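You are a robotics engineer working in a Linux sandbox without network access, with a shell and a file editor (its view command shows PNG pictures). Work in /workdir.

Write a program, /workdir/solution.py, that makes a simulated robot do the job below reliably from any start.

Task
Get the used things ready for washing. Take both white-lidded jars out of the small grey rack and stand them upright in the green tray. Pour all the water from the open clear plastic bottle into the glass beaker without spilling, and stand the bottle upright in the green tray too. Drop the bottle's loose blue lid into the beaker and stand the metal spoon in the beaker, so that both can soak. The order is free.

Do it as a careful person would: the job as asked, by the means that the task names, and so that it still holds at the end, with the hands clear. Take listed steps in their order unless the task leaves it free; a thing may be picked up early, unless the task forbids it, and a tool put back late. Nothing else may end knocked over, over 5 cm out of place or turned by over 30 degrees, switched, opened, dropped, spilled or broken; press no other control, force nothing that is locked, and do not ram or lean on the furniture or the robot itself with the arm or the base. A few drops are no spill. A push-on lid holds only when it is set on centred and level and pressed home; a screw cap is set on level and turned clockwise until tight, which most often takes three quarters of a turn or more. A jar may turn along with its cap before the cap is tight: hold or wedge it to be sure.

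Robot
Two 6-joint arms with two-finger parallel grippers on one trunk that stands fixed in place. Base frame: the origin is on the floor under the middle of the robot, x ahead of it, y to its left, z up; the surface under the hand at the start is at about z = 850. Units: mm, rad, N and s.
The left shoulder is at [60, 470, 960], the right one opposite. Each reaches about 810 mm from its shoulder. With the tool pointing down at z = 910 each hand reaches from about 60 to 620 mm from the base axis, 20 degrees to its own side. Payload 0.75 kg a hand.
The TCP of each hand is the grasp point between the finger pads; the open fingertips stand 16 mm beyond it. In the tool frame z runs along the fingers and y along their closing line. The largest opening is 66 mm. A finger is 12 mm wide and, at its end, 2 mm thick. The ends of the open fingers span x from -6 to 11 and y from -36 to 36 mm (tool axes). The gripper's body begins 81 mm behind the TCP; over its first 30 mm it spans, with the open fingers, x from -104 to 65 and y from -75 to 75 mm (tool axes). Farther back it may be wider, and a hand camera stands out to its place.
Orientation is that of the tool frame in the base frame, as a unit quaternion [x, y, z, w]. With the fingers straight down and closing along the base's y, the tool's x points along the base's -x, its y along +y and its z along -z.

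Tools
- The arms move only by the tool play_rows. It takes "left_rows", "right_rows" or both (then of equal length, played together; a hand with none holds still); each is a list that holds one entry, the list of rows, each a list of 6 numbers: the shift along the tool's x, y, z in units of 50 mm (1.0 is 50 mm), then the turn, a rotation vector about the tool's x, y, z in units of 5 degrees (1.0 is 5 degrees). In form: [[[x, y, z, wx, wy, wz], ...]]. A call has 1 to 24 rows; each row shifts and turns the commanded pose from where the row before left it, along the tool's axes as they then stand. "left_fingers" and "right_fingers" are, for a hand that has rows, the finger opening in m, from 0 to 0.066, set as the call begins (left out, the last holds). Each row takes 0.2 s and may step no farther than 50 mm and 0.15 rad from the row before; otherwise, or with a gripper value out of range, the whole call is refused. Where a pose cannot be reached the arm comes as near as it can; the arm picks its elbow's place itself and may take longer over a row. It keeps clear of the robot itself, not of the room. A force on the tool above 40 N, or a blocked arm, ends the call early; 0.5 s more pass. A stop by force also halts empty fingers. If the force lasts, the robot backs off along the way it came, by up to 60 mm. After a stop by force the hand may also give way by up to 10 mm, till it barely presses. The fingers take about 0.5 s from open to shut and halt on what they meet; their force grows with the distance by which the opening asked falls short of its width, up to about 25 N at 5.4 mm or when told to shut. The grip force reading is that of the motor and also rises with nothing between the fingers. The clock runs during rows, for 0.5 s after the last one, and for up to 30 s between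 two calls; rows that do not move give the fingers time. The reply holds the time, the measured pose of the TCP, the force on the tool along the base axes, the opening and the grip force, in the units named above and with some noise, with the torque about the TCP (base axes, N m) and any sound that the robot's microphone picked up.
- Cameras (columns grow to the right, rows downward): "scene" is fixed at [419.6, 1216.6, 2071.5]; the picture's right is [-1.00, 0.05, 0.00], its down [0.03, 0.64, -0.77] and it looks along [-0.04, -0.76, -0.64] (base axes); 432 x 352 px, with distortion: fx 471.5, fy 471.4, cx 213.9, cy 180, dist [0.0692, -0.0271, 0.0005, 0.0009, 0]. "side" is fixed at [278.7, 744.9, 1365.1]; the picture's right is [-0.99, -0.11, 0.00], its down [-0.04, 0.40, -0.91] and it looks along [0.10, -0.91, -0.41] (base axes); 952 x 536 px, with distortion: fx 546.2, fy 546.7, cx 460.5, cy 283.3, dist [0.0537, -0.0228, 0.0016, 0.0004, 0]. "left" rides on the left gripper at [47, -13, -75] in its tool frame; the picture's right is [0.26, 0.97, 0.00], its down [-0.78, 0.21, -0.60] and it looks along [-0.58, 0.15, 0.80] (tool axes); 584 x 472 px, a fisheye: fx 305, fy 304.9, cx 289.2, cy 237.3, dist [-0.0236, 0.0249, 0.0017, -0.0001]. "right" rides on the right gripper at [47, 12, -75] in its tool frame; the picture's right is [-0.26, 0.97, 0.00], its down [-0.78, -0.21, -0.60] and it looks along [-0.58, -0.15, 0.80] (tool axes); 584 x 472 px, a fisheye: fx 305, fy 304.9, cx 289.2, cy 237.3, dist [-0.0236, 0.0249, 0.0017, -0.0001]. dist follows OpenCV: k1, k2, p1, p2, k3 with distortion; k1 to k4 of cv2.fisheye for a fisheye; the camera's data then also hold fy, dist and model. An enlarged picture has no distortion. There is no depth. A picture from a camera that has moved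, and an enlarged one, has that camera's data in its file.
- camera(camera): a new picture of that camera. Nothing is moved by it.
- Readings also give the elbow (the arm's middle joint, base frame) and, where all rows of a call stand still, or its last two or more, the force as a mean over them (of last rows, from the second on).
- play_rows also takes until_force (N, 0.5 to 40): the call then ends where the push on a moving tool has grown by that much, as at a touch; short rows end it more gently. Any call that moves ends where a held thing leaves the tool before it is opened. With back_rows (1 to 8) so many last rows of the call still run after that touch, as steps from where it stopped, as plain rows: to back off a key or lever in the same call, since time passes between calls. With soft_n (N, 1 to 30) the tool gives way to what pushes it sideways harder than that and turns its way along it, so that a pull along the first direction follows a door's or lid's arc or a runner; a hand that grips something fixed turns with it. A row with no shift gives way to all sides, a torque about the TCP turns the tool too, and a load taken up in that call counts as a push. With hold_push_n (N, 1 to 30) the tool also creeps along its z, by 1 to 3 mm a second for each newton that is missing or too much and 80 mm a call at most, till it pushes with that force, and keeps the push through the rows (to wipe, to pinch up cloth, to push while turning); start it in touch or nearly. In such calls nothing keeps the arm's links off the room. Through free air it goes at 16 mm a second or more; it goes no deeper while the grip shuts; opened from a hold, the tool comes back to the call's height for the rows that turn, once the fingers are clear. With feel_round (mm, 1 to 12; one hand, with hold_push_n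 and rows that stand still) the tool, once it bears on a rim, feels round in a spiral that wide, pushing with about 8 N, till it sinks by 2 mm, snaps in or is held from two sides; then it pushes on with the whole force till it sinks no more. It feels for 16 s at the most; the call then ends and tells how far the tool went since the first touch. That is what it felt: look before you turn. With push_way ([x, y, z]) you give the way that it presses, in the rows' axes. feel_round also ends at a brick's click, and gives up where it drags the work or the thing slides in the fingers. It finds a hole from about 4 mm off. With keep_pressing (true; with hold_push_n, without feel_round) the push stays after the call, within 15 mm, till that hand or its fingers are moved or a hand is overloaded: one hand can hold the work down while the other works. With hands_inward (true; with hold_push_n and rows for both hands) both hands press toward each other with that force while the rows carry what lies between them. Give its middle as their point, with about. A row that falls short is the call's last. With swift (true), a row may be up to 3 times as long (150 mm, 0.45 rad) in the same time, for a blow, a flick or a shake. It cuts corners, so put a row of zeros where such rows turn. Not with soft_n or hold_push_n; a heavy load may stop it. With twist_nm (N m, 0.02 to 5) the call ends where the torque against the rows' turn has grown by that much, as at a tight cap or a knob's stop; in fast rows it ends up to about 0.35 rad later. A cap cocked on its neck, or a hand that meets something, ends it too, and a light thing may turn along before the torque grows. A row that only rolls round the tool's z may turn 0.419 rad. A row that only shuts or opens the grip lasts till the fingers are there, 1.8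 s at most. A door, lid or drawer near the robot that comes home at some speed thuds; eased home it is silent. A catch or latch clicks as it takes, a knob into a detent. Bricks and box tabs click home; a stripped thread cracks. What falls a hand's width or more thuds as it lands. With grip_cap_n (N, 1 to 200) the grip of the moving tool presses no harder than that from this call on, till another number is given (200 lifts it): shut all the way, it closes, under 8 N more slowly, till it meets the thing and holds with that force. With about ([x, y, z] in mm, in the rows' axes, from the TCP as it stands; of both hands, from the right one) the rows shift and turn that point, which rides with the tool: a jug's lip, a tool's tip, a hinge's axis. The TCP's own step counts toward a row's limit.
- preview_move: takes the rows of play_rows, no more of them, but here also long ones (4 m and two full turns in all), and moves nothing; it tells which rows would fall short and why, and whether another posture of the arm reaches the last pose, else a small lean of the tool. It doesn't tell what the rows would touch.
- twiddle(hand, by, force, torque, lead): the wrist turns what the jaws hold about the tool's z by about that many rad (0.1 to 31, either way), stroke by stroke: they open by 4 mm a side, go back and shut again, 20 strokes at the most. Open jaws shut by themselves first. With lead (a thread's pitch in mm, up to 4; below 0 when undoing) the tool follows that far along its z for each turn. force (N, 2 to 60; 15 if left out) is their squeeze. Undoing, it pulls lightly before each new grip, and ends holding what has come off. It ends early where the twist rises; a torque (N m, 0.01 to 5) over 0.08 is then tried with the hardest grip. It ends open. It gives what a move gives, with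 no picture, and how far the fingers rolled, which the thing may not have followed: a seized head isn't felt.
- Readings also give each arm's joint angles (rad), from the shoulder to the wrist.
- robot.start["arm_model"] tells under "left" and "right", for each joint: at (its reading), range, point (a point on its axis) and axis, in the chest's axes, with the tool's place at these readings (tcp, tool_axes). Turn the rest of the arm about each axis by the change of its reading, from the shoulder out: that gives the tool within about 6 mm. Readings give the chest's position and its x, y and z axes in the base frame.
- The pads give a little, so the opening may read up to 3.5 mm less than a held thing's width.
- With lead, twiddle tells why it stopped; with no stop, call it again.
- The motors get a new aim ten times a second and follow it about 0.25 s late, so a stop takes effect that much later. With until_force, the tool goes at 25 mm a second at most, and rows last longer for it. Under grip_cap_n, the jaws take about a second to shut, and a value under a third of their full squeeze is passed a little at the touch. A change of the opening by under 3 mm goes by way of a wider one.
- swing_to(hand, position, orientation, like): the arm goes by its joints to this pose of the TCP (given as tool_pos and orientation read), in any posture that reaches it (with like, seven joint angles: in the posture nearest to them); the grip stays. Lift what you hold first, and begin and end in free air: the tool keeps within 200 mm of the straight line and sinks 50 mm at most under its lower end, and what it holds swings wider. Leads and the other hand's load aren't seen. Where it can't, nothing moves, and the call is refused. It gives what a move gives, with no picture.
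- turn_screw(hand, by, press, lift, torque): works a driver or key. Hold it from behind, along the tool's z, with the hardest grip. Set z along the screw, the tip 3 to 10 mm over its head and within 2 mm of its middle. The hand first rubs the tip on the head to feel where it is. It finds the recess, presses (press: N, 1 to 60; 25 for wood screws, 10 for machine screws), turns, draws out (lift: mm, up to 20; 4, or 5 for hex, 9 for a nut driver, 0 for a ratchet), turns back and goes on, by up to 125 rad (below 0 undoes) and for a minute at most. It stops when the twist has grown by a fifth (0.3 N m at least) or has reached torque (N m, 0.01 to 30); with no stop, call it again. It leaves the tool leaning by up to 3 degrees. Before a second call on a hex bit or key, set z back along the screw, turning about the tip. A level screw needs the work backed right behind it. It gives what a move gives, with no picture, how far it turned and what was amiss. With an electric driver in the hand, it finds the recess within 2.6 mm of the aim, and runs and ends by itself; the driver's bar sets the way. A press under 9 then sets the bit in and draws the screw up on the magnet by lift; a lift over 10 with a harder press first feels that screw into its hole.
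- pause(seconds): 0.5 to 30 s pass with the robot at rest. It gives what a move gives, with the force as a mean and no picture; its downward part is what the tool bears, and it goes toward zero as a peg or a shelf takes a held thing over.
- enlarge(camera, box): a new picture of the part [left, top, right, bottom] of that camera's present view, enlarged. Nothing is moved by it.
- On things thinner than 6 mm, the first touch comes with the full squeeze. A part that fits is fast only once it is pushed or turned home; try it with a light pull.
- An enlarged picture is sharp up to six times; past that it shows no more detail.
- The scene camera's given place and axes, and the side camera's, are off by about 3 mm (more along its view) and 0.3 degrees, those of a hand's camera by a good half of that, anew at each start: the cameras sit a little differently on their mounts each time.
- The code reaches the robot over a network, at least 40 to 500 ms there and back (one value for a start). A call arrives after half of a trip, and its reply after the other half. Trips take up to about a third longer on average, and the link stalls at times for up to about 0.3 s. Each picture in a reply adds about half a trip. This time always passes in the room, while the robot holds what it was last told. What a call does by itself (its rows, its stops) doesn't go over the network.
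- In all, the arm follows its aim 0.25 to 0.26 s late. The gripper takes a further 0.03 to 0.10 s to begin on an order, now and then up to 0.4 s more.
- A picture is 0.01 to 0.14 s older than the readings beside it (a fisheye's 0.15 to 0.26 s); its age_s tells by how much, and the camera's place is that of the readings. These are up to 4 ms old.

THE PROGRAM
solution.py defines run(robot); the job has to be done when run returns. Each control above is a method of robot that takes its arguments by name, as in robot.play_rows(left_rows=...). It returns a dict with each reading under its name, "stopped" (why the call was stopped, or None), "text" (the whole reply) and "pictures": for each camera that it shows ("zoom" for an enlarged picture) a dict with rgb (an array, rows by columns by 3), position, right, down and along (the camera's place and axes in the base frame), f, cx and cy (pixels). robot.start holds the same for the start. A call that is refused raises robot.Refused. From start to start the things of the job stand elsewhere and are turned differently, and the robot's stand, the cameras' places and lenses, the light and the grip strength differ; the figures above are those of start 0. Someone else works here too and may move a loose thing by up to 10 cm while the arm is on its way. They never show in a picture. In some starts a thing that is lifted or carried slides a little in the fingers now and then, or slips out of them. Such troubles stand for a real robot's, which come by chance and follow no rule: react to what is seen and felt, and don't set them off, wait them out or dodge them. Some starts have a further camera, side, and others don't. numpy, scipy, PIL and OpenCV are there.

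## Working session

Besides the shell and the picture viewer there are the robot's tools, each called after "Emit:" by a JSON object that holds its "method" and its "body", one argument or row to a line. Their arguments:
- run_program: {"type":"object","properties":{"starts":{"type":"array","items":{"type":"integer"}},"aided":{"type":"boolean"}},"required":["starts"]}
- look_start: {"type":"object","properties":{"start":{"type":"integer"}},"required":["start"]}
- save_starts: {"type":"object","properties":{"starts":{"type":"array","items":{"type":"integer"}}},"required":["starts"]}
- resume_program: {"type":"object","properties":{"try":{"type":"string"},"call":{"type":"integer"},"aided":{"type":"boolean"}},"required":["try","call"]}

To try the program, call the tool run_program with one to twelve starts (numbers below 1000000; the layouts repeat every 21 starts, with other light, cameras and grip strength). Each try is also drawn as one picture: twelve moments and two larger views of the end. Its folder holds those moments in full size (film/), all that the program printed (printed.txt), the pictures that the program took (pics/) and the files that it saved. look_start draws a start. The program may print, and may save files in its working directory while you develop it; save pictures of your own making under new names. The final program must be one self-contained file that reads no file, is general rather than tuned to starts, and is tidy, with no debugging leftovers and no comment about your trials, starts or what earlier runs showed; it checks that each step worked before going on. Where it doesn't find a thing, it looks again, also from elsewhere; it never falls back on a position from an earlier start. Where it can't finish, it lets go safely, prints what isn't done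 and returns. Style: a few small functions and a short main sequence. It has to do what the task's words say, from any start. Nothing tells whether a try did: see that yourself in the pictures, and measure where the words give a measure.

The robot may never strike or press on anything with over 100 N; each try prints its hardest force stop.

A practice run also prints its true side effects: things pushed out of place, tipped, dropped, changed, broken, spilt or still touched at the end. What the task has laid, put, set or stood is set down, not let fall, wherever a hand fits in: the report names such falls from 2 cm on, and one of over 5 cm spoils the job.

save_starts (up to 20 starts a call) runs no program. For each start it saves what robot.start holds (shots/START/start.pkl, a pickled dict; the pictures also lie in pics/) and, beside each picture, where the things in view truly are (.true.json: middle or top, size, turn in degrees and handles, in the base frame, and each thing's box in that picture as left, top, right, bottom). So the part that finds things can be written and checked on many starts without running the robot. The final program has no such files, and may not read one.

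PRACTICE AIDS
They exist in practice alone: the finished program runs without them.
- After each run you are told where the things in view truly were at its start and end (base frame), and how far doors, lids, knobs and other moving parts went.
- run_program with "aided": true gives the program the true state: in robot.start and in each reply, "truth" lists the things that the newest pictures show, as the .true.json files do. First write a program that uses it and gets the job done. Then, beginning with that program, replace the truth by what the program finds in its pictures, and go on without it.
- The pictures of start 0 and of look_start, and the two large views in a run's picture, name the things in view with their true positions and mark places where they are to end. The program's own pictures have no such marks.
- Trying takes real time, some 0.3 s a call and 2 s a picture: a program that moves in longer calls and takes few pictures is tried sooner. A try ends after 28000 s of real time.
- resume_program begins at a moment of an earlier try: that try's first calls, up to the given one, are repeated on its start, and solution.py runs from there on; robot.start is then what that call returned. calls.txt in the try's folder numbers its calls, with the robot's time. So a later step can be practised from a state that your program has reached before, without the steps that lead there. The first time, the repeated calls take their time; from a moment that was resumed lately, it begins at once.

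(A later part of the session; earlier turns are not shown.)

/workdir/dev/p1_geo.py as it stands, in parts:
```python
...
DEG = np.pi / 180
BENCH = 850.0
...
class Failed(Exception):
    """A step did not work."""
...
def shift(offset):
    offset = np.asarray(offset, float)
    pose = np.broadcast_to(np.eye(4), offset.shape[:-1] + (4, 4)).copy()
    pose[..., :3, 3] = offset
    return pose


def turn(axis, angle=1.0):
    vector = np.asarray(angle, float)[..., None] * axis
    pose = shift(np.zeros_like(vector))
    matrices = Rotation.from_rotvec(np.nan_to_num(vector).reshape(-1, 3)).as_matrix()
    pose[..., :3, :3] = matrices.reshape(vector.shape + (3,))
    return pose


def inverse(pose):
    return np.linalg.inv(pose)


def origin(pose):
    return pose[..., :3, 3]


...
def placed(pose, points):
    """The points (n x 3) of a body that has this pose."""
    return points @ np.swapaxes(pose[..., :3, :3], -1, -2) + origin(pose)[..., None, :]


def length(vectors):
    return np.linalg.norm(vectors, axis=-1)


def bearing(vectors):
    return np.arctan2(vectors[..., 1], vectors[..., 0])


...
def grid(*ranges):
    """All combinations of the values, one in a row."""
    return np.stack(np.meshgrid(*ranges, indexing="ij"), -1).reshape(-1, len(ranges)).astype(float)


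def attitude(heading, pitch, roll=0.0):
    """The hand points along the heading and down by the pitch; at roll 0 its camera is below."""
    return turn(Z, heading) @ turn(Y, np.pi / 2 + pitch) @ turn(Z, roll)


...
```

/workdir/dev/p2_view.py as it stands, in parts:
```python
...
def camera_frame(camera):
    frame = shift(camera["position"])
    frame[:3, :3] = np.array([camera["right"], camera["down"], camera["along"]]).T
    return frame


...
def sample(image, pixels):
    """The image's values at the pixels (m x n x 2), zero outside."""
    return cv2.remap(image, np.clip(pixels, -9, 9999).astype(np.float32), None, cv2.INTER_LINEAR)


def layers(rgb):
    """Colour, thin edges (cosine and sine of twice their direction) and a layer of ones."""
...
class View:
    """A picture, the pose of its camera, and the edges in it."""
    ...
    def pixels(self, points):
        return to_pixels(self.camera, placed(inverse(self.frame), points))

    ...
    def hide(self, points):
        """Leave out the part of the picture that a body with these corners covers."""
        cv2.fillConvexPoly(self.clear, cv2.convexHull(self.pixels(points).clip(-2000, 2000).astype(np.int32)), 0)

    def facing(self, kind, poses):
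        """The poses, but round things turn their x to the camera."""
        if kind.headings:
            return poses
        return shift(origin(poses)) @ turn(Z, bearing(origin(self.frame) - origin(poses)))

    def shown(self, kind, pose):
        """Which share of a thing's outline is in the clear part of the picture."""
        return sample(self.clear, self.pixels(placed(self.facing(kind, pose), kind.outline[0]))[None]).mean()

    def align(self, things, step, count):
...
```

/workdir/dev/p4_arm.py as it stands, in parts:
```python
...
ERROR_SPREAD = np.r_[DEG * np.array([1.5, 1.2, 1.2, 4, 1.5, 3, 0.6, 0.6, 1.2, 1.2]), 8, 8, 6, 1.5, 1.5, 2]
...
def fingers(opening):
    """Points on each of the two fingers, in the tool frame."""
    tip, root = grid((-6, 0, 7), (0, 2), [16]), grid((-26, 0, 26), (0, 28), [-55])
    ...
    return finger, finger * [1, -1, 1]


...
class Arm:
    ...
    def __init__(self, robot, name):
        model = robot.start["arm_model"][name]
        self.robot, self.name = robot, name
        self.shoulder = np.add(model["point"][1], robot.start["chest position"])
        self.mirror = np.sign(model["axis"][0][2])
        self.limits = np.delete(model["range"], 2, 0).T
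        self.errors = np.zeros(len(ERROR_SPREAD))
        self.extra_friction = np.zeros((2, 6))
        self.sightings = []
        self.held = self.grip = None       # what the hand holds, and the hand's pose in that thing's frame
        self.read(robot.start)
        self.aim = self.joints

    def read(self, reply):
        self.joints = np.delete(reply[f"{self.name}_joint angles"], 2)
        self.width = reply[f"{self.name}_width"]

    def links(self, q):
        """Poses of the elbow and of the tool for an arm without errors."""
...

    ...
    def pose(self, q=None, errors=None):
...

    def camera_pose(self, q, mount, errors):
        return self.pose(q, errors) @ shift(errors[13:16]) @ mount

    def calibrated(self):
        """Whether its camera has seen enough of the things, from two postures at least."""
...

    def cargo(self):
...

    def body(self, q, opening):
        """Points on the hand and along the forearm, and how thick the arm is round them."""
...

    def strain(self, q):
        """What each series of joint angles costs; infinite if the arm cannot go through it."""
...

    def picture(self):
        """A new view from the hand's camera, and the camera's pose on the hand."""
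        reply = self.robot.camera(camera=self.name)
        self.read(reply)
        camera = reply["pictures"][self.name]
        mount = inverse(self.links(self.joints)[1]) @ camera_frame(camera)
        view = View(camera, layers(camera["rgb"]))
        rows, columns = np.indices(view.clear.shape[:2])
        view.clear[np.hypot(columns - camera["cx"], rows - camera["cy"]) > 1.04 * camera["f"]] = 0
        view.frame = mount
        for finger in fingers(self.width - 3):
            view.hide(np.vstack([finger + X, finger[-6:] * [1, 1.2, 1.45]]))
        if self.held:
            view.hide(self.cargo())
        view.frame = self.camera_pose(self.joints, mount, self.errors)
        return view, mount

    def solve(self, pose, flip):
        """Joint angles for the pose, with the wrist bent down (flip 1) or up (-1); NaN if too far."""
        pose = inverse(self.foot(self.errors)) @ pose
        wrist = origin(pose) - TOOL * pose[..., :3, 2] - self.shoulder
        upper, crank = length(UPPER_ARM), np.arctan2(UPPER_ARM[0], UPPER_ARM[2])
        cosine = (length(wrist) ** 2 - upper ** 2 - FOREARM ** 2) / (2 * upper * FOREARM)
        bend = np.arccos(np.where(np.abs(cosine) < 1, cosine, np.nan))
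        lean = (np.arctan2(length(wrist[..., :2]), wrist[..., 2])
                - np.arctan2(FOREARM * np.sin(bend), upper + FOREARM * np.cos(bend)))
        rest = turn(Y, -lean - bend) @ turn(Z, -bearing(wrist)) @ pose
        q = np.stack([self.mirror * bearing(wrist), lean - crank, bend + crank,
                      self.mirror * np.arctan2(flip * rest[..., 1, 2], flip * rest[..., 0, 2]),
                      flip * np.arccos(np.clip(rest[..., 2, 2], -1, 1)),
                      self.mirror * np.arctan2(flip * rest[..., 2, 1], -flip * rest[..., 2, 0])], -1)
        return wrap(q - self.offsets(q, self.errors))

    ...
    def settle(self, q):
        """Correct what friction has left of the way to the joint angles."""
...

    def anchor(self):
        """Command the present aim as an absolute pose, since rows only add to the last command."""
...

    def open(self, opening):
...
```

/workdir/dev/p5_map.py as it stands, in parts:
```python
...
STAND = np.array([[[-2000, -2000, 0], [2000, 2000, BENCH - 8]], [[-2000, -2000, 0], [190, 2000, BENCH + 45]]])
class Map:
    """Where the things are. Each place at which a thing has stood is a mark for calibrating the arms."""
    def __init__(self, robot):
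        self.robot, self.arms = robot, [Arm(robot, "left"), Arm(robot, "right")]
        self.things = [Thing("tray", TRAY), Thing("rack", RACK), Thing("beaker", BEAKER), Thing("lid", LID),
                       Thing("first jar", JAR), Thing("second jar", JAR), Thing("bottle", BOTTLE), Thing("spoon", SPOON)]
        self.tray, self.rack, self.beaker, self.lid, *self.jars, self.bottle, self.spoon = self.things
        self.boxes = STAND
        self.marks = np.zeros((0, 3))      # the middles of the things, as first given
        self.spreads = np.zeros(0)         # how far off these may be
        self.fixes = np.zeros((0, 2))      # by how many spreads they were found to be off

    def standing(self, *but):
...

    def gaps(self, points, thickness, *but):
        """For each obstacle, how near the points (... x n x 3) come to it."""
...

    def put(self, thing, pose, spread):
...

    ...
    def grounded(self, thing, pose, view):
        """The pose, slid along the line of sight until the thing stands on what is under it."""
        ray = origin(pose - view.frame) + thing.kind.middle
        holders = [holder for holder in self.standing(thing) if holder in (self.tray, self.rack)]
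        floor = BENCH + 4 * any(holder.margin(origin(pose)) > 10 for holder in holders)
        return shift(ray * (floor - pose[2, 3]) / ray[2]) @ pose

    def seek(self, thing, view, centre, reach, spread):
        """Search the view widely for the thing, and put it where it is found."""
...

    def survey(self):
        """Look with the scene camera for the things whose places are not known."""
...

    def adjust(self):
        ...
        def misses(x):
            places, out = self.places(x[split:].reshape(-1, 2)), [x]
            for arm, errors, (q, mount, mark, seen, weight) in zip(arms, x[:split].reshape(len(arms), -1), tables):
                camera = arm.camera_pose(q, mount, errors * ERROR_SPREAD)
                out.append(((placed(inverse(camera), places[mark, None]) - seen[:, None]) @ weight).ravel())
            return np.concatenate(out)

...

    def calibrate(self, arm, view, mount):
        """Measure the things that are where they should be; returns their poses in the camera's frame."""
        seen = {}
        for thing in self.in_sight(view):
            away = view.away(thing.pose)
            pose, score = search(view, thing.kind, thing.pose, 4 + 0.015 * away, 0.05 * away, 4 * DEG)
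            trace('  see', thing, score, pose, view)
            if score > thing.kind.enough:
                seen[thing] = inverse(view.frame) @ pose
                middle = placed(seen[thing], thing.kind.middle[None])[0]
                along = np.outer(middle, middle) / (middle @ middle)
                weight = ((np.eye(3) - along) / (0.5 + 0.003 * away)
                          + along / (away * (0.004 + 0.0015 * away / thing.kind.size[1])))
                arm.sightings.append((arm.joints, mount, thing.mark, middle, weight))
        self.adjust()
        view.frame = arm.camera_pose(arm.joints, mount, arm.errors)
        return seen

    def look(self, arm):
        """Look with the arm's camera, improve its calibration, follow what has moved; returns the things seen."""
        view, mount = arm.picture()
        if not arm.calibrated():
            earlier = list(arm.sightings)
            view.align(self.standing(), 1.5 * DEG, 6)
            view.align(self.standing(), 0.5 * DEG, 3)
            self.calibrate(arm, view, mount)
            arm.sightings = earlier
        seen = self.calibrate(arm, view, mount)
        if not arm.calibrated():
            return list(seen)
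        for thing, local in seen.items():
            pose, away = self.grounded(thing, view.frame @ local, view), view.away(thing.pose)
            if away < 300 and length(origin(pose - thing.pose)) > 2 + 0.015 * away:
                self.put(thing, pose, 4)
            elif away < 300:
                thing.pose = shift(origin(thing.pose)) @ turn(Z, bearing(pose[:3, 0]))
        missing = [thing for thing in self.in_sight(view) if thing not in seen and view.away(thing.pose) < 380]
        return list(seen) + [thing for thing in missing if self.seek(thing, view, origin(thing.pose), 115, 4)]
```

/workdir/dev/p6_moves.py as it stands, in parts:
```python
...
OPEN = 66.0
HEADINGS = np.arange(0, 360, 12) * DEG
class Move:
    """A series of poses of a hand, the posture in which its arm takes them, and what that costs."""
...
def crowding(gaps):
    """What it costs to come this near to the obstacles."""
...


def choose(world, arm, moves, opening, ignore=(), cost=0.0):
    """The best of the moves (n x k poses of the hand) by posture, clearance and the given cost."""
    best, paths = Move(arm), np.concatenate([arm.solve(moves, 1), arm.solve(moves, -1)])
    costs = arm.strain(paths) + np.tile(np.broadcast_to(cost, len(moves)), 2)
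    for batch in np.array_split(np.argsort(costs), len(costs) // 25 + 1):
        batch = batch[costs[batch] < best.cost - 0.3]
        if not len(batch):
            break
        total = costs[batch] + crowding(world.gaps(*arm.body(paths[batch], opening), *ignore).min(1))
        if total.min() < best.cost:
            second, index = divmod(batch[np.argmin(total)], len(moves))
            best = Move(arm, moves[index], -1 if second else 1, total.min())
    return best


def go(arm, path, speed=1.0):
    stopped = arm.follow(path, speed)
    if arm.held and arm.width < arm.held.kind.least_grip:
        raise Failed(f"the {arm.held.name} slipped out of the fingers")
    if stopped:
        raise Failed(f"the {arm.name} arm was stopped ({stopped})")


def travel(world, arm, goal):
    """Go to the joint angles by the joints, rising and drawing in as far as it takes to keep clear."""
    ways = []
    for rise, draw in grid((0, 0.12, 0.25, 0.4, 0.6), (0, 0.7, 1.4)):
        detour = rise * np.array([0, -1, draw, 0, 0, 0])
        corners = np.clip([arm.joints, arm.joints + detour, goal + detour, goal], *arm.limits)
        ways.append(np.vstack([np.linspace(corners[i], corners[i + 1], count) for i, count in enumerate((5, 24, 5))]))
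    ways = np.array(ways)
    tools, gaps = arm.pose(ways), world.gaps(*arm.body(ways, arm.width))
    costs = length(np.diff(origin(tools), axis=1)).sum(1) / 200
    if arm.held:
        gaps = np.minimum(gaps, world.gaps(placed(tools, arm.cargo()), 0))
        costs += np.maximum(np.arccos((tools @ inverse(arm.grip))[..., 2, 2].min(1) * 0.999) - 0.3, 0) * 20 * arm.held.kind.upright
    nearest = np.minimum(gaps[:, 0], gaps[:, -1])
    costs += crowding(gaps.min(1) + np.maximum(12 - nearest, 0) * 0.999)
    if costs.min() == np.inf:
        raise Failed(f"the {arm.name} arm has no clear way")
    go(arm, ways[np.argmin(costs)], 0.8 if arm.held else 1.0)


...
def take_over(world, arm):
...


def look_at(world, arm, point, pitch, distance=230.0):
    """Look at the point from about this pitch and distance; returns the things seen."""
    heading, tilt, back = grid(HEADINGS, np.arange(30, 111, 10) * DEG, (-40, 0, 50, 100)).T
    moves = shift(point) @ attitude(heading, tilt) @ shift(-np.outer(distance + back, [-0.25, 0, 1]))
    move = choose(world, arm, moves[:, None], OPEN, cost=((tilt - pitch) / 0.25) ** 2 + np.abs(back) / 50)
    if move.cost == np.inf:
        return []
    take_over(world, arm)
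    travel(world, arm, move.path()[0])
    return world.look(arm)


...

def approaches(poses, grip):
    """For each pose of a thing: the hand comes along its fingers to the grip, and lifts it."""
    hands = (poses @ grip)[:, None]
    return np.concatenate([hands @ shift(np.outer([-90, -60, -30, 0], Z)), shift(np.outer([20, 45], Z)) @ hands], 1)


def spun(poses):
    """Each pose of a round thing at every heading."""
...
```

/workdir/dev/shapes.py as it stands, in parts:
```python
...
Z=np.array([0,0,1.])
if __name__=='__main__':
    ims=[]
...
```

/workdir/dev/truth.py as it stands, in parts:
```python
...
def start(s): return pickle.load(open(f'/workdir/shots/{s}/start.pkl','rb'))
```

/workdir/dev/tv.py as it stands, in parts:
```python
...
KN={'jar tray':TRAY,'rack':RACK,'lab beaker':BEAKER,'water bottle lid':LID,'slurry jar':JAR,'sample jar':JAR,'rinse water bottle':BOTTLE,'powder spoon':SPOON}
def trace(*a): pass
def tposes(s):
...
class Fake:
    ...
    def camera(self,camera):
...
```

```bash
cd /workdir/dev; python3 - <<'E'
s=open('p4_arm.py').read()
a=s.index('    def picture(self):'); b=s.index('    def solve(self')
s=s[:a]+'''    def view(self, camera):
        """The hand camera's view, seen from the tool frame, without what the fingers and their load hide."""
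        view = View(camera, layers(camera["rgb"]))
        rows, columns = np.indices(view.clear.shape[:2])
        view.clear[np.hypot(columns - camera["cx"], rows - camera["cy"]) > 1.04 * camera["f"]] = 0
        view.frame = self.mount
        for finger in fingers(self.width - 3):
            view.hide(np.vstack([finger + X, finger[-6:] * [1, 1.2, 1.45]]))
        if self.held:
            view.hide(self.cargo())
        return view

    def picture(self):
        reply = self.robot.camera(camera=self.name)
        self.read(reply)
        view = self.view(reply["pictures"][self.name])
        view.frame = self.camera_pose(self.joints, self.errors)
        return view

'''+s[b:]
s=s.replace('''    def camera_pose(self, q, mount, errors):
        return self.pose(q, errors) @ shift(errors[13:16]) @ mount
''','''    def camera_pose(self, q, errors):
        return self.pose(q, errors) @ shift(errors[13:16]) @ self.mount
''')
s=s.replace('''        self.aim = self.joints

    def read''','''        self.aim = self.joints
        self.camera = robot.start["pictures"][name]
        self.mount = inverse(self.links(self.joints)[1]) @ camera_frame(self.camera)

    def read''')
open('p4_arm.py','w').write(s)

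s=open('p2_view.py').read()
s=s.replace('''        return sample(self.clear, self.pixels(placed(self.facing(kind, pose), kind.outline[0]))[None]).mean()
''','''        return sample(self.clear, self.pixels(placed(poses, kind.hull)).reshape(-1, len(kind.hull), 2)).mean(1)
''').replace('''    def shown(self, kind, pose):
        """Which share of a thing's outline is in the clear part of the picture."""''','''    def shown(self, kind, poses):
        """Which share of a thing is in the clear part of the picture, at each pose."""''')
open('p2_view.py','w').write(s)

s=open('p5_map.py').read()
s=s.replace("(q, mount, mark, seen, weight)","(q, mark, seen, weight)").replace("arm.camera_pose(q, mount, errors * ERROR_SPREAD)","arm.camera_pose(q, errors * ERROR_SPREAD)")
s=s.replace("def calibrate(self, arm, view, mount)","def calibrate(self, arm, view)").replace("(arm.joints, mount, thing.mark","(arm.joints, thing.mark").replace("arm.camera_pose(arm.joints, mount, arm.errors)","arm.camera_pose(arm.joints, arm.errors)")
s=s.replace("view, mount = arm.picture()","view = self.view = arm.picture()").replace("self.calibrate(arm, view, mount)","self.calibrate(arm, view)")
s=s.replace("        self.boxes = STAND\n","        self.boxes, self.view = STAND, None\n")
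s=s.replace("        return shift(ray * (floor - pose[2, 3]) / ray[2]) @ pose\n","        place = origin(pose) + ray * (floor - pose[2, 3]) / ray[2]\n        return shift(place) @ turn(Z, bearing(pose[:3, 0]) if thing.kind.headings else 0)\n")
open('p5_map.py','w').write(s)

s=open('p6_moves.py').read()
s=s.replace("    if arm.held and arm.width < arm.held.kind.least_grip:","    if arm.held and not holds(arm, arm.held):")
s=s.replace('''def go(arm''','''def holds(arm, thing):
    width = 2 * thing.kind.size[1]
    return 1 < arm.width < 14 if thing.kind is SPOON else width - 9 < arm.width < width + 4


def go(arm''')
s=s.replace("enumerate((5, 24, 5))","enumerate((5, 36, 5))")
s=s.replace('''        costs += np.maximum(np.arccos((tools @ inverse(arm.grip))[..., 2, 2].min(1) * 0.999) - 0.3, 0) * 20 * arm.held.kind.upright
''','''    if arm.held is world.bottle:
        costs += 40 * np.maximum(0.93 - (tools @ inverse(arm.grip))[..., 2, 2].min(1), 0)
''')
s=s.replace("np.maximum(12 - nearest, 0) * 0.999)","np.maximum(5 - nearest, 0))")
s=s.replace("    costs = arm.strain(paths) + np.tile(np.broadcast_to(cost, len(moves)), 2)\n","    costs = arm.strain(paths) + np.tile(np.broadcast_to(cost, len(moves)), 2)\n    costs += 0.15 * np.nan_to_num(length(paths[:, 0] - arm.joints))\n")
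a=s.index('def look_at'); b=s.index('def approaches')
s=s[:a]+'''def look_at(world, arm, point, pitch, things=()):
    """Look at the point from about this pitch, with the things in sight; returns the things seen."""
    heading, tilt, aside, back = grid(HEADINGS, np.arange(25, 111, 12) * DEG, (-0.6, -0.3, 0, 0.3, 0.6), (130, 190, 260)).T
    poses = shift(point) @ attitude(heading, tilt) @ shift(-back[:, None] * (Z - 0.25 * X + np.outer(aside, Y)))
    view = arm.view(arm.camera)
    hidden = sum(1 - view.shown(thing.kind, inverse(poses) @ thing.pose) for thing in things)
    cost = ((tilt - pitch) / 0.2) ** 2 + np.abs(back - 190) / 100 + np.abs(aside) + 8 * hidden
    move = choose(world, arm, poses[:, None], arm.width, cost=cost)
    if move.cost == np.inf:
        return []
    take_over(world, arm)
    travel(world, arm, move.path()[0])
    return world.look(arm)


def prepare(world, arm):
    """Calibrate the arm by looking at the things nearest to it, steeply and slantwise."""
    things = sorted(world.standing(), key=lambda thing: length(origin(thing.pose) - arm.shoulder))
    for group, pitch in ((things[:4], 85), (things[1:6], 55), (things[:3], 65), (things[2:], 75)):
        if group and not arm.calibrated():
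            look_at(world, arm, np.mean([origin(thing.pose) for thing in group], 0), pitch * DEG, group)


'''+s[b:]
open('p6_moves.py','w').write(s)
E
cat > p7_job.py <<'E'


# ------------------------------------------------------------------------------ pick and place

def gripped_at(point, pitches, tips=False, rolls=(0,)):
    """Poses of a hand that has the point between its pads, or its fingertips down at it."""
    return [shift(np.add(point, 7 * np.cos(pitch) * tips * Z)) @ attitude(0, pitch, roll) @ shift(-16 * tips * Z)
            for pitch, roll in grid(pitches, rolls) * DEG]


GRIPS = {JAR: gripped_at((0, 0, 32), (32, 42, 54, 70)),
         BOTTLE: gripped_at((0, 0, 42), (25, 32, 40)) + gripped_at((0, 0, 52), [20]),
         LID: gripped_at((0, 0, 0), (90, 75, 60), tips=True),
         SPOON: gripped_at((-36, 0, 0), (45, 58, 70), tips=True, rolls=(0, 180))}
PRESS = {JAR: 0, BOTTLE: 0, LID: 1, SPOON: 4}


def locate(world, thing):
    """Find the thing if its place is not known: with the scene camera, then with the hands."""
    if thing.pose is None:
        take_over(world, None)
        world.survey()
    for point in grid((370, 560), (-350, -170, 10, 190), [BENCH]):
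        if thing.pose is None:
            arm = min(world.arms, key=lambda arm: length(arm.shoulder - point))
            prepare(world, arm)
            look_at(world, arm, point, 70 * DEG)
            world.seek(thing, world.view, point, 130, 4)
    if thing.pose is None:
        raise Failed(f"the {thing.name} is not to be seen")


def plan_pick(world, thing, later):
    """The approach and the grip that cost least, together with what is to be done with the thing later."""
    best = np.inf, None, None
    poses = shift(-PRESS[thing.kind] * Z) @ (thing.pose[None] if thing.kind.headings else spun(thing.pose))
    for arm in sorted(world.arms, key=lambda arm: length(arm.shoulder - origin(thing.pose))):
        for grip in GRIPS[thing.kind]:
            move = choose(world, arm, approaches(poses, grip), OPEN, [thing])
            if move.cost < best[0]:
                best = min(best, (move.cost + later(arm, grip), move, grip), key=lambda option: option[0])
    trace('plan', thing, *best)
    if best[0] == np.inf:
        raise Failed(f"there is no way to take the {thing.name}")
    return best[1:]


def pick(world, thing, later):
    """Take the thing up, once the hand has seen it from close by; returns the arm that holds it."""
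    for _ in range(6):
        locate(world, thing)
        move, grip = plan_pick(world, thing, later)
        arm, planned = move.arm, thing.pose
        if not arm.calibrated():
            prepare(world, arm)
            move, grip = plan_pick(world, thing, later)
            arm, planned = move.arm, thing.pose
        take_over(world, arm)
        travel(world, arm, move.path()[0])
        if thing not in world.look(arm):
            thing.pose = None
        elif length(origin(thing.pose - planned)) < 12:
            move.poses = thing.pose @ inverse(planned) @ move.poses
            grasp(world, thing, move, grip)
            return arm
    raise Failed(f"the {thing.name} is not where it is seen from afar")


def grasp(world, thing, move, grip):
    arm, path = move.arm, move.path()
    go(arm, path[:4], 0.5)
    if not PRESS[thing.kind]:
        arm.settle(path[3])
    arm.open(0)
    trace('grasp', thing, arm, path[3])
    if not holds(arm, thing):
        arm.open(OPEN)
        go(arm, path[2::-1], 0.5)
        raise Failed(f"the fingers missed the {thing.name}")
    arm.held, arm.grip, thing.pose = thing, grip, None
    go(arm, path[4:], 0.4)


def plan_stand(world, arm, grip, thing, spots):
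    """The best way to stand the thing on one of the spots."""
    cost = crowding(world.gaps(spots[:, None] + thing.kind.hull, 6, thing))
    poses = spun(shift(spots[cost < np.inf] - 4 * Z))
    if not len(poses):
        return Move(arm)
    cost = np.repeat(cost[cost < np.inf], len(HEADINGS))
    return choose(world, arm, approaches(poses, grip), 2 * thing.kind.size[1] + 16, [thing], cost)


def tray_spots(world):
    return placed(world.tray.pose, grid(np.linspace(-66, 66, 9), np.linspace(-32, 32, 7), [4]))


def stand(world, move):
    """Set what the hand holds down by the move, let go, draw back, and see that it stands."""
    arm, thing, path = move.arm, move.arm.held, move.path()
    travel(world, arm, path[-1])
    go(arm, path[4:2:-1], 0.3)
    trace('stand', thing, arm, path[3])
    arm.held = None
    arm.open(min(arm.width + 18, OPEN))
    world.put(thing, shift(origin(move.poses[3] @ inverse(arm.grip)) + 4 * Z), 4)
    go(arm, path[2::-1], 0.5)
    arm.open(OPEN)
    if thing not in world.look(arm):
        thing.pose = None
        raise Failed(f"the {thing.name} is not seen standing")


def confirm(world, arm, thing):
    """See where the thing is now, with the hand that holds something else."""
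    hand = arm.grip[:3, 2]
    pitch = 60 * DEG if arm.held is world.spoon else np.arcsin(-hand[2])
    if thing not in look_at(world, arm, placed(thing.pose, thing.kind.middle[None])[0], pitch, [thing]):
        thing.pose = None
        locate(world, thing)


# --------------------------------------------------------------------------------------- job

LIP = np.array([16.3, 0, 94])
TILTS = np.linspace(0, 135, 19)
LIP_OVER_RIM = np.interp(TILTS, (0, 30, 45, 60, 75, 90, 110), (115, 92, 66, 46, 32, 24, 20))


def plan_pour(world, arm, grip):
    """The best way to tip the bottle over the beaker, with its lip just inside the near rim."""
    way, spin = grid(HEADINGS, np.array([-90, -75, -60, -45, 45, 60, 75, 90]) * DEG).T[..., None]
    lips = shift(np.outer(LIP_OVER_RIM + BEAKER.size[2], Z) - 12 * X) @ turn(Y, TILTS * DEG) @ shift(-LIP)
    return choose(world, arm, world.beaker.pose @ turn(Z, way) @ lips @ turn(Z, spin) @ grip, 51, [world.bottle])


def pour(world, arm):
    confirm(world, arm, world.beaker)
    move = plan_pour(world, arm, arm.grip)
    if move.cost == np.inf:
        raise Failed("there is no way to pour")
    path = move.path()
    travel(world, arm, path[0])
    go(arm, path[TILTS < 65], 0.7)
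    trace('pour', arm, move, 8)
    go(arm, path[(TILTS > 65) & (TILTS < 91)], 0.25)
    trace('pour', arm, move, 12)
    go(arm, path[TILTS > 91], 0.35)
    world.robot.pause(seconds=3)
    trace('pour', arm, move, 18)
    go(arm, path[::-1], 0.8)


def put_in_tray(world, arm):
    confirm(world, arm, world.tray)
    move = plan_stand(world, arm, arm.grip, arm.held, tray_spots(world))
    if move.cost == np.inf:
        raise Failed("there is no way to the tray")
    stand(world, move)


def empty_bottle(world):
    arm = pick(world, world.bottle, lambda arm, grip: plan_pour(world, arm, grip).cost
               + min(plan_stand(world, arm, grip, world.bottle, tray_spots(world)).cost, 50))
    pour(world, arm)
    put_in_tray(world, arm)


def move_jar(world, jar):
    arm = pick(world, jar, lambda arm, grip: min(plan_stand(world, arm, grip, jar, tray_spots(world)).cost, 50))
    put_in_tray(world, arm)


def plan_drop(world, arm, grip):
    return choose(world, arm, approaches(spun(shift((BEAKER.size[2] + 3) * Z) @ world.beaker.pose), grip), 52, [world.lid])


def drop_lid(world):
    arm = pick(world, world.lid, lambda arm, grip: plan_drop(world, arm, grip).cost)
    confirm(world, arm, world.beaker)
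    path = plan_drop(world, arm, arm.grip).path()
    travel(world, arm, path[-1])
    go(arm, path[4:2:-1], 0.4)
    trace('drop', world.lid, arm, path[3])
    arm.held = None
    arm.open(52)
    world.lid.done = True
    go(arm, path[2::-1], 0.5)
    arm.open(OPEN)
    world.look(arm)


def plan_dip(world, arm, grip):
    """The best way to lower the spoon, bowl first, to the bottom of the beaker, and to draw back from it."""
    heading, lean = grid(HEADINGS, np.array([-10, 0, 10]) * DEG).T
    spoons = world.beaker.pose @ shift(50 * Z) @ turn(Z, heading) @ turn(Y, np.pi / 2 + lean) @ shift([-25, 0, -7])
    down = spoons[:, None] @ shift(np.outer([-115, -85, -55, -25, 0], X)) @ grip
    moves = np.concatenate([down, down[:, -1:] @ shift(np.outer([-35, -70], Z))], 1)
    return choose(world, arm, moves, 24, [world.spoon], 3 * np.abs(lean))


def stand_spoon(world):
    arm = pick(world, world.spoon, lambda arm, grip: plan_dip(world, arm, grip).cost)
    confirm(world, arm, world.beaker)
    path = plan_dip(world, arm, arm.grip).path()
    travel(world, arm, path[0])
    trace('dip', world.spoon, arm, path[0])
    go(arm, path[1:5], 0.35)
    trace('dip', world.spoon, arm, path[4])
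    arm.held = None
    arm.open(24)
    world.spoon.done = True
    go(arm, path[5:], 0.4)
    arm.open(OPEN)
    world.look(arm)


def run(robot):
    world = Map(robot)
    for arm in world.arms:
        arm.anchor()
    for thing in world.things:
        locate(world, thing)
    empty_bottle(world)
    for jar in world.jars:
        move_jar(world, jar)
    drop_lid(world)
    stand_spoon(world)
    take_over(world, None)
E
cat > t4.py <<'E'
# offline planning check on all layouts, with true places
import tv; from tv import *
NM=dict(zip(KN,['tray','rack','beaker','lid','first jar','second jar','bottle','spoon']))
def world_of(s):
    W=Map(Fake(s)); T=tposes(s)
    for n,t in zip(KN,W.things): W.put(t,T[n] if t.kind.headings else shift(origin(T[n])),1)
    for a in W.arms:
        side=np.sign(a.shoulder[1]); a.joints=a.solve(shift(a.shoulder + [15, side * 340, 190]) @ attitude(side * np.pi / 2, np.pi / 2),1)
    return W
def desc(W,m,op,ign):
    if m.cost==np.inf: return 'INF'
    q=m.path(); g=W.gaps(*m.arm.body(q,op),*ign).min(0); names=['bench','stand','panel','cell','cellR','cellL','cruc','mixer','disp']+[t.name for t in W.standing(*ign)]
    i=1+np.argmin(g[1:]); return '%.1f f%d %s %.0f'%(m.cost,m.flip,names[i],g[i])
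if __name__=='__main__':
  for s in map(int,sys.argv[1:]):
    W=world_of(s); t0=time.time(); out=['%d'%s]
    for th,later in [(W.bottle,lambda a,g:plan_pour(W,a,g).cost+min(plan_stand(W,a,g,W.bottle,tray_spots(W)).cost,50))]+[(j,lambda a,g,j=j:min(plan_stand(W,a,g,j,tray_spots(W)).cost,50)) for j in W.jars]+[(W.lid,lambda a,g:plan_drop(W,a,g).cost),(W.spoon,lambda a,g:plan_dip(W,a,g).cost)]:
        try: m,g=plan_pick(W,th,later)
        except Failed as e: out.append(str(e)); continue
        a=m.arm; o='%s %s p%.0f [%s]'%(th.name[:3],a.name[0],np.arcsin(-g[2,2])/DEG,desc(W,m,66,[th])); th.pose=None
        if th is W.bottle: o+=' pour[%s]'%desc(W,plan_pour(W,a,g),51,[])
        if th is W.lid: o+=' [%s]'%desc(W,plan_drop(W,a,g),52,[])
        elif th is W.spoon: o+=' [%s]'%desc(W,plan_dip(W,a,g),24,[])
        else:
            m=plan_stand(W,a,g,th,tray_spots(W)); o+=' [%s]'%desc(W,m,2*th.kind.size[1]+16,[])
            if m.cost<np.inf: W.put(th,shift(origin(m.poses[3]@inverse(g))+4*Z),1)
        out.append(o)
    print(' | '.join(out),'%.0fs'%(time.time()-t0),flush=True)
E
(OMP_NUM_THREADS=1 python3 t4.py 0 1 2 3 4 5 6 7 8 9 10 > a.txt &  OMP_NUM_THREADS=1 python3 t4.py 11 12 13 14 15 16 17 18 19 20 > b.txt; wait); cat a.txt b.txt
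```

```text
0 | bot l p40 [2.7 f1 tray 22] pour[1.9 f1 beaker 16] [5.2 f1 tray 30] | fir l p54 [5.3 f1 rack 6] [8.2 f1 tray 12] | sec l p32 [4.4 f-1 rack 9] [INF] | lid l p75 [4.5 f1 rack 28] [5.3 f1 beaker 5] | spo r p58 [5.7 f1 stand 24] [1.6 f1 beaker 19] 4s
1 | bot r p40 [0.9 f1 panel 22] pour[1.9 f1 beaker 16] [5.3 f1 beaker 27] | fir l p42 [4.8 f1 rack 7] [7.1 f1 tray 16] | sec l p32 [4.4 f1 rack 9] [INF] | lid l p60 [4.7 f1 beaker 30] [5.3 f1 beaker 5] | spo r p58 [5.7 f1 cruc 27] [1.6 f1 beaker 19] 3s
2 | bot l p20 [4.8 f1 beaker 20] pour[2.9 f1 beaker 13] [6.6 f-1 tray 20] | fir l p42 [4.9 f1 rack 7] [27.3 f1 tray 3] | sec l p32 [4.4 f-1 rack 9] [INF] | lid l p75 [4.5 f1 rack 28] [5.3 f1 beaker 5] | spo r p58 [6.0 f1 stand 53] [1.7 f1 beaker 17] 6s
3 | bot l p32 [6.1 f1 tray 10] pour[2.2 f1 beaker 15] [5.5 f1 tray 23] | fir l p70 [5.1 f1 rack 6] [6.2 f1 tray 21] | sec r p42 [4.9 f1 rack 7] [21.4 f1 tray 3] | lid r p60 [4.5 f1 stand 30] [5.3 f1 beaker 5] | spo r p70 [8.6 f1 cruc 50] [2.2 f1 beaker 17] 4s
4 | bot r p40 [0.8 f1 beaker 47] pour[1.8 f1 beaker 16] [5.8 f1 tray 19] | fir l p54 [5.2 f1 rack 6] [7.8 f1 tray 10] | sec l p32 [4.5 f1 rack 9] [INF] | lid l p60 [4.7 f1 rack 29] [5.3 f1 beaker 5] | there is no way to take the spoon 3s
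5 | bot r p40 [1.4 f1 beaker 24] pour[1.9 f1 beaker 16] [10.0 f1 beaker 12] | fir l p54 [5.2 f1 rack 6] [5.1 f1 tray 21] | sec l p42 [4.9 f1 rack 7] [22.4 f1 tray 3] | lid r p60 [4.5 f1 stand 37] [5.2 f1 beaker 5] | spo r p70 [6.0 f1 stand 66] [2.2 f1 beaker 17] 3s
6 | bot r p40 [0.8 f1 tray 35] pour[1.8 f1 beaker 16] [5.6 f1 tray 19] | fir l p42 [4.9 f1 rack 7] [8.0 f1 tray 10] | sec l p32 [4.5 f1 rack 9] [INF] | lid l p60 [4.7 f1 rack 29] [5.3 f1 beaker 5] | spo r p70 [6.2 f1 stand 36] [2.1 f1 beaker 17] 3s
7 | bot r p40 [0.9 f1 beaker 26] pour[1.8 f1 beaker 16] [5.2 f1 panel 26] | fir l p54 [5.2 f1 rack 6] [13.8 f1 tray 7] | sec r p54 [5.1 f1 rack 6] [22.1 f1 bottle 3] | lid r p75 [4.5 f1 beaker 41] [5.3 f1 beaker 5] | spo r p58 [5.7 f1 cruc 27] [1.7 f1 beaker 17] 4s
8 | bot r p40 [0.8 f1 spoon 50] pour[1.9 f1 beaker 16] [8.3 f1 tray 14] | fir l p54 [5.2 f1 rack 6] [5.1 f1 tray 21] | sec l p70 [5.1 f1 rack 6] [16.8 f1 tray 12] | lid l p60 [4.7 f1 beaker 27] [5.3 f1 beaker 5] | spo r p70 [5.7 f1 beaker 66] [2.4 f1 beaker 16] 3s
9 | bot l p40 [0.9 f1 tray 37] pour[1.8 f1 beaker 16] [5.3 f1 tray 27] | fir l p70 [5.1 f1 rack 6] [5.1 f1 tray 23] | sec l p32 [4.4 f-1 rack 9] [INF] | lid l p75 [4.5 f1 rack 28] [5.3 f1 beaker 5] | spo r p70 [6.1 f1 stand 34] [2.3 f1 beaker 17] 4s
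10 | bot r p40 [1.2 f1 beaker 32] pour[1.8 f1 beaker 16] [5.4 f1 tray 25] | fir l p54 [5.2 f1 rack 6] [7.1 f1 tray 18] | sec r p54 [5.1 f1 rack 6] [17.4 f1 tray 8] | lid r p75 [4.5 f1 stand 44] [5.3 f1 beaker 5] | spo r p58 [6.2 f1 stand 20] [1.7 f1 beaker 17] 4s
11 | bot r p40 [1.4 f1 tray 19] pour[1.8 f1 beaker 16] [5.5 f1 tray 21] | fir r p54 [9.1 f1 rack 6] [5.2 f1 tray 23] | sec r p32 [4.3 f1 rack 9] [INF] | lid r p90 [4.6 f1 beaker 27] [5.3 f1 beaker 5] | there is no way to take the spoon 4s
12 | bot r p25 [2.3 f-1 panel 15] pour[2.3 f1 beaker 15] [19.3 f1 beaker 3] | fir l p70 [5.1 f1 rack 6] [5.4 f1 disp 23] | sec l p32 [4.5 f1 rack 9] [INF] | lid r p60 [4.5 f1 stand 37] [5.2 f1 beaker 5] | spo r p70 [6.0 f1 stand 24] [2.4 f1 beaker 16] 4s
13 | bot r p40 [0.9 f1 panel 26] pour[1.9 f1 beaker 16] [5.8 f1 tray 18] | fir l p42 [4.9 f1 rack 7] [7.7 f1 tray 11] | sec l p32 [4.5 f1 rack 9] [INF] | lid r p60 [4.5 f1 beaker 27] [5.2 f1 beaker 5] | spo r p45 [5.8 f1 stand 36] [0.8 f1 beaker 20] 3s
14 | bot r p20 [0.9 f-1 panel 37] pour[2.9 f1 beaker 13] [9.8 f1 tray 18] | fir l p54 [5.2 f1 rack 6] [5.6 f1 tray 18] | sec l p42 [4.9 f1 rack 7] [33.1 f1 bottle 3] | lid l p60 [4.7 f1 stand 28] [5.4 f1 beaker 5] | spo r p45 [6.2 f1 stand 20] [1.0 f1 beaker 20] 3s
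15 | bot l p32 [3.4 f1 beaker 23] pour[2.1 f1 beaker 15] [6.3 f1 tray 17] | fir l p54 [5.3 f1 rack 6] [5.5 f1 tray 21] | sec l p32 [4.4 f-1 rack 9] [INF] | lid l p75 [4.5 f1 rack 28] [5.3 f1 beaker 5] | spo r p58 [6.3 f1 panel 23] [1.8 f1 beaker 18] 4s
16 | bot r p40 [0.9 f1 spoon 37] pour[1.9 f1 beaker 16] [5.8 f1 tray 21] | fir l p54 [5.2 f1 rack 6] [5.5 f1 tray 19] | sec l p32 [4.5 f1 rack 9] [INF] | lid l p75 [4.5 f1 rack 24] [5.4 f1 beaker 5] | spo r p70 [6.1 f1 stand 36] [2.2 f1 beaker 17] 3s
17 | bot r p40 [0.8 f1 beaker 28] pour[1.8 f1 beaker 16] [5.6 f1 tray 19] | fir l p32 [4.4 f1 rack 9] [INF] | sec r p32 [4.3 f1 rack 9] [INF] | lid r p60 [4.5 f1 beaker 27] [5.3 f1 beaker 5] | spo r p70 [6.3 f1 cruc 30] [2.1 f1 beaker 17] 2s
18 | bot r p32 [0.9 f1 panel 36] pour[2.2 f1 beaker 15] [7.7 f1 tray 17] | fir l p54 [5.3 f1 rack 6] [5.1 f1 tray 22] | sec l p32 [4.4 f-1 rack 9] [INF] | lid l p75 [4.5 f1 rack 28] [5.3 f1 beaker 5] | spo r p58 [5.7 f1 cruc 24] [1.7 f1 beaker 17] 3s
19 | bot r p40 [0.8 f1 tray 26] pour[1.9 f1 beaker 16] [5.3 f1 tray 21] | fir l p42 [4.9 f1 rack 7] [19.3 f1 tray 10] | sec r p42 [7.0 f1 rack 7] [12.5 f1 bottle 9] | lid l p60 [4.7 f1 rack 29] [5.3 f1 beaker 5] | spo r p45 [5.7 f1 cruc 30] [0.9 f1 beaker 20] 4s
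20 | bot r p40 [0.8 f1 panel 30] pour[1.8 f1 beaker 16] [5.4 f1 beaker 22] | fir l p32 [4.4 f-1 rack 9] [INF] | sec r p54 [5.1 f1 rack 6] [5.8 f1 tray 17] | lid r p75 [4.6 f1 beaker 24] [5.3 f1 beaker 5] | spo r p70 [10.6 f1 beaker 6] [2.4 f1 beaker 16] 4s
```

```bash
cd /workdir/dev; python3 - <<'E'
s=open('p7_job.py').read()
a=s.index('def plan_stand'); b=s.index('def stand(')
s=s[:a]+'''def plan_stand(world, arm, grip, thing, spots, cost=0.0):
    """The best way to stand the thing on one of the spots."""
    gaps = world.gaps(spots[:, None] + thing.kind.hull, 0, thing, world.tray)[:, 1:]
    cost = cost + crowding(gaps - 8)
    poses = spun(shift(spots[cost < np.inf] - 4 * Z))
    if not len(poses):
        return Move(arm)
    cost = np.repeat(cost[cost < np.inf], len(HEADINGS))
    return choose(world, arm, approaches(poses, grip), 2 * thing.kind.size[1] + 14, [thing], cost)


def plan_tray(world, arm, grip, thing):
    """The best way into the tray, which is filled towards the left arm, where the jars come from."""
    long, wide = TRAY.size[:2] - TRAY.wall - thing.kind.size[0] - 13
    spots = placed(world.tray.pose, grid(np.linspace(-long, long, 9), np.linspace(-wide, wide, 5), [4]))
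    away = length(spots - world.arms[0].shoulder)
    more = sum(not other.done for other in (world.bottle, *world.jars)) - 1
    return plan_stand(world, arm, grip, thing, spots, more * (away.max() - away) / 14)


'''+s[b:]
s=s.replace("plan_stand(world, arm, arm.grip, arm.held, tray_spots(world))","plan_tray(world, arm, arm.grip, arm.held)").replace("plan_stand(world, arm, grip, world.bottle, tray_spots(world))","plan_tray(world, arm, grip, world.bottle)").replace("plan_stand(world, arm, grip, jar, tray_spots(world))","plan_tray(world, arm, grip, jar)")
s=s.replace("    stand(world, move)\n","    thing = arm.held\n    stand(world, move)\n    thing.done = True\n")
s=s.replace("(45, 58, 70), tips","(45, 58, 70, 82), tips").replace("(32, 42, 54, 70)","(32, 42, 54, 68, 82)")
open('p7_job.py','w').write(s)
s=open('t4.py').read()
s=s.replace("plan_stand(W,a,g,W.bottle,tray_spots(W))","plan_tray(W,a,g,W.bottle)").replace("plan_stand(W,a,g,j,tray_spots(W))","plan_tray(W,a,g,j)").replace("plan_stand(W,a,g,th,tray_spots(W))","plan_tray(W,a,g,th)").replace("            if m.cost<np.inf: W.put(th,shift(origin(m.poses[3]@inverse(g))+4*Z),1)","            th.done=True\n            if m.cost<np.inf: W.put(th,shift(origin(m.poses[3]@inverse(g))+4*Z),1); o+=str(placed(inverse(W.tray.pose),origin(th.pose)[None])[0,:2].astype(int))")
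s=s.replace("'%.1f f%d %s %.0f'%(m.cost,m.flip,names[i],g[i])","'%.0f%s %s%.0f'%(m.cost,'' if m.flip>0 else 'F',names[i][:4],g[i])")
open('t4.py','w').write(s)
E
cat > pl.sh <<'E'
(OMP_NUM_THREADS=1 python3 t4.py 0 1 2 3 4 5 6 7 8 9 10 > a.txt &  OMP_NUM_THREADS=1 python3 t4.py 11 12 13 14 15 16 17 18 19 20 > b.txt; wait); cat a.txt b.txt | sed 's/| lid[^|]*|/|/'
E
sh pl.sh
```

```text
0 | bot l p40 [3 tray22] pour[2 beak16] [3 tray17][44 24] | fir l p54 [5 rack6] [5 bott21][-33  15] | sec l p54 [5 rack6] [5 tray14][  0 -31] | spo r p58 [6 stan24] [2 beak19] 4s
1 | bot r p40 [1 pane22] pour[2 beak16] [3 tray16][44 24] | fir l p32 [4 rack9] [11 tray9][-33  15] | sec l p32 [4 rack9] [INF] | spo r p58 [6 cruc27] [2 beak19] 3s
2 | bot l p20 [5 beak20] pour[3 beak13] [11F tray12][0 0] | fir l p68 [5 rack6] [12 tray9][-66 -15] | sec l p32 [4F rack9] [INF] | spo r p58 [6 stan53] [2 beak17] 5s
3 | bot r p20 [1F pane25] pour[3 beak13] [7 tray18][-59   0] | fir l p54 [5 rack6] [6 tray18][ 16 -15] | sec l p68 [5 rack6] [3 tray14][50 31] | spo r p82 [6 pane55] [4 beak10] 5s
4 | bot r p40 [1 beak47] pour[2 beak16] [3 tray15][59 12] | fir l p42 [5 rack7] [6 tray24][-33   0] | sec l p54 [5 rack6] [14 bott7][ 16 -31] | spo r p82 [12 beak4] [4 beak10] 3s
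5 | bot r p20 [1F beak25] pour[3 beak13] [6 pane14][59 12] | fir l p54 [5 rack6] [5 tray22][-33  15] | sec l p54 [5 rack6] [6 tray11][  0 -31] | spo r p70 [6 stan66] [2 beak17] 3s
6 | bot r p40 [1 tray35] pour[2 beak16] [3 tray15][59 12] | fir l p42 [5 rack7] [6 bott17][-16   0] | sec l p42 [5 rack7] [7 tray3][-66 -31] | spo r p70 [6 stan36] [2 beak17] 3s
7 | bot r p40 [1 beak26] pour[2 beak16] [4 tray13][ 59 -12] | fir l p32 [4F rack9] [11 tray10][-33   0] | sec l p32 [4 rack9] [INF] | spo r p58 [6 cruc27] [2 beak17] 3s
8 | bot r p20 [1F spoo40] pour[3 beak13] [4 tray15][-59 -24] | fir l p54 [5 rack6] [6 bott20][ 16 -15] | sec l p68 [5 rack6] [3 tray14][50 31] | spo r p70 [6 beak66] [2 beak16] 4s
9 | bot l p40 [1 tray37] pour[2 beak16] [3 tray15][59 12] | fir l p68 [5 rack6] [6 tray19][-16  15] | sec l p82 [5 rack6] [4 tray14][-50 -31] | spo r p70 [6 stan34] [2 beak17] 4s
10 | bot r p20 [1F pane26] pour[3 beak13] [2F tray15][59 24] | fir l p54 [5 rack6] [6 tray20][-16  15] | sec l p68 [5 rack6] [4 tray14][-50 -31] | spo r p58 [6 stan20] [2 beak17] 4s
11 | bot r p20 [1F pane22] pour[3 beak13] [2F tray15][59 24] | fir r p54 [9 rack6] [6 bott21][-16   0] | sec r p68 [5 rack6] [6 tray14][ 50 -31] | there is no way to take the spoon 4s
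12 | bot r p32 [1 pane23] pour[2 beak15] [16 beak7][ 29 -24] | fir l p68 [5 rack6] [9 tray20][-50   0] | sec l p32 [4 rack9] [INF] | spo r p70 [6 stan24] [2 beak16] 4s
13 | bot r p40 [1 pane26] pour[2 beak16] [4 tray13][-44 -24] | fir l p42 [5 rack7] [9 beak16][33  0] | sec r p42 [5 rack7] [13 tray2][-66  31] | spo r p45 [6 stan36] [1 beak20] 3s
14 | bot r p20 [1F pane37] pour[3 beak13] [7 tray19][-59   0] | fir l p54 [5 rack6] [5 bott19][ 33 -15] | sec l p68 [5 rack6] [7 tray13][50 31] | spo r p45 [6 stan20] [1 beak20] 3s
15 | bot l p32 [3 beak23] pour[2 beak15] [3 tray14][59 12] | fir l p54 [5 rack6] [6 bott18][-16  15] | sec l p68 [5 rack6] [3 tray13][-50 -31] | spo r p58 [6 pane23] [2 beak18] 4s
16 | bot r p20 [1F spoo32] pour[3 beak13] [4 tray18][59 12] | fir l p54 [5 rack6] [7 tray20][-16   0] | sec l p68 [5 rack6] [6 tray13][-66 -15] | spo r p70 [6 stan36] [2 beak17] 4s
17 | bot r p20 [1F spoo32] pour[3 beak13] [4 tray13][-59  24] | fir l p42 [5 rack7] [14 tray8][ 50 -15] | sec r p42 [5 rack7] [10 tray9][50 31] | spo r p70 [6 cruc30] [2 beak17] 3s
18 | bot r p20 [1F pane20] pour[3 beak13] [5F tray17][ 59 -12] | fir l p54 [5 rack6] [7 tray21][-16   0] | sec l p68 [5 rack6] [6 tray16][-66   0] | spo r p58 [6 cruc24] [2 beak17] 4s
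19 | bot r p40 [1 tray26] pour[2 beak16] [4 tray17][-44 -24] | fir l p42 [5 rack7] [9 tray20][33  0] | sec r p42 [7 rack7] [9 tray11][-33  31] | spo r p45 [6 cruc30] [1 beak20] 3s
20 | bot r p40 [1 pane30] pour[2 beak16] [3 tray15][44 24] | fir l p42 [5 rack7] [8 tray14][-33  15] | sec r p54 [5 rack6] [5 tray12][ 16 -31] | spo r p82 [6 beak23] [4 beak10] 4s
```

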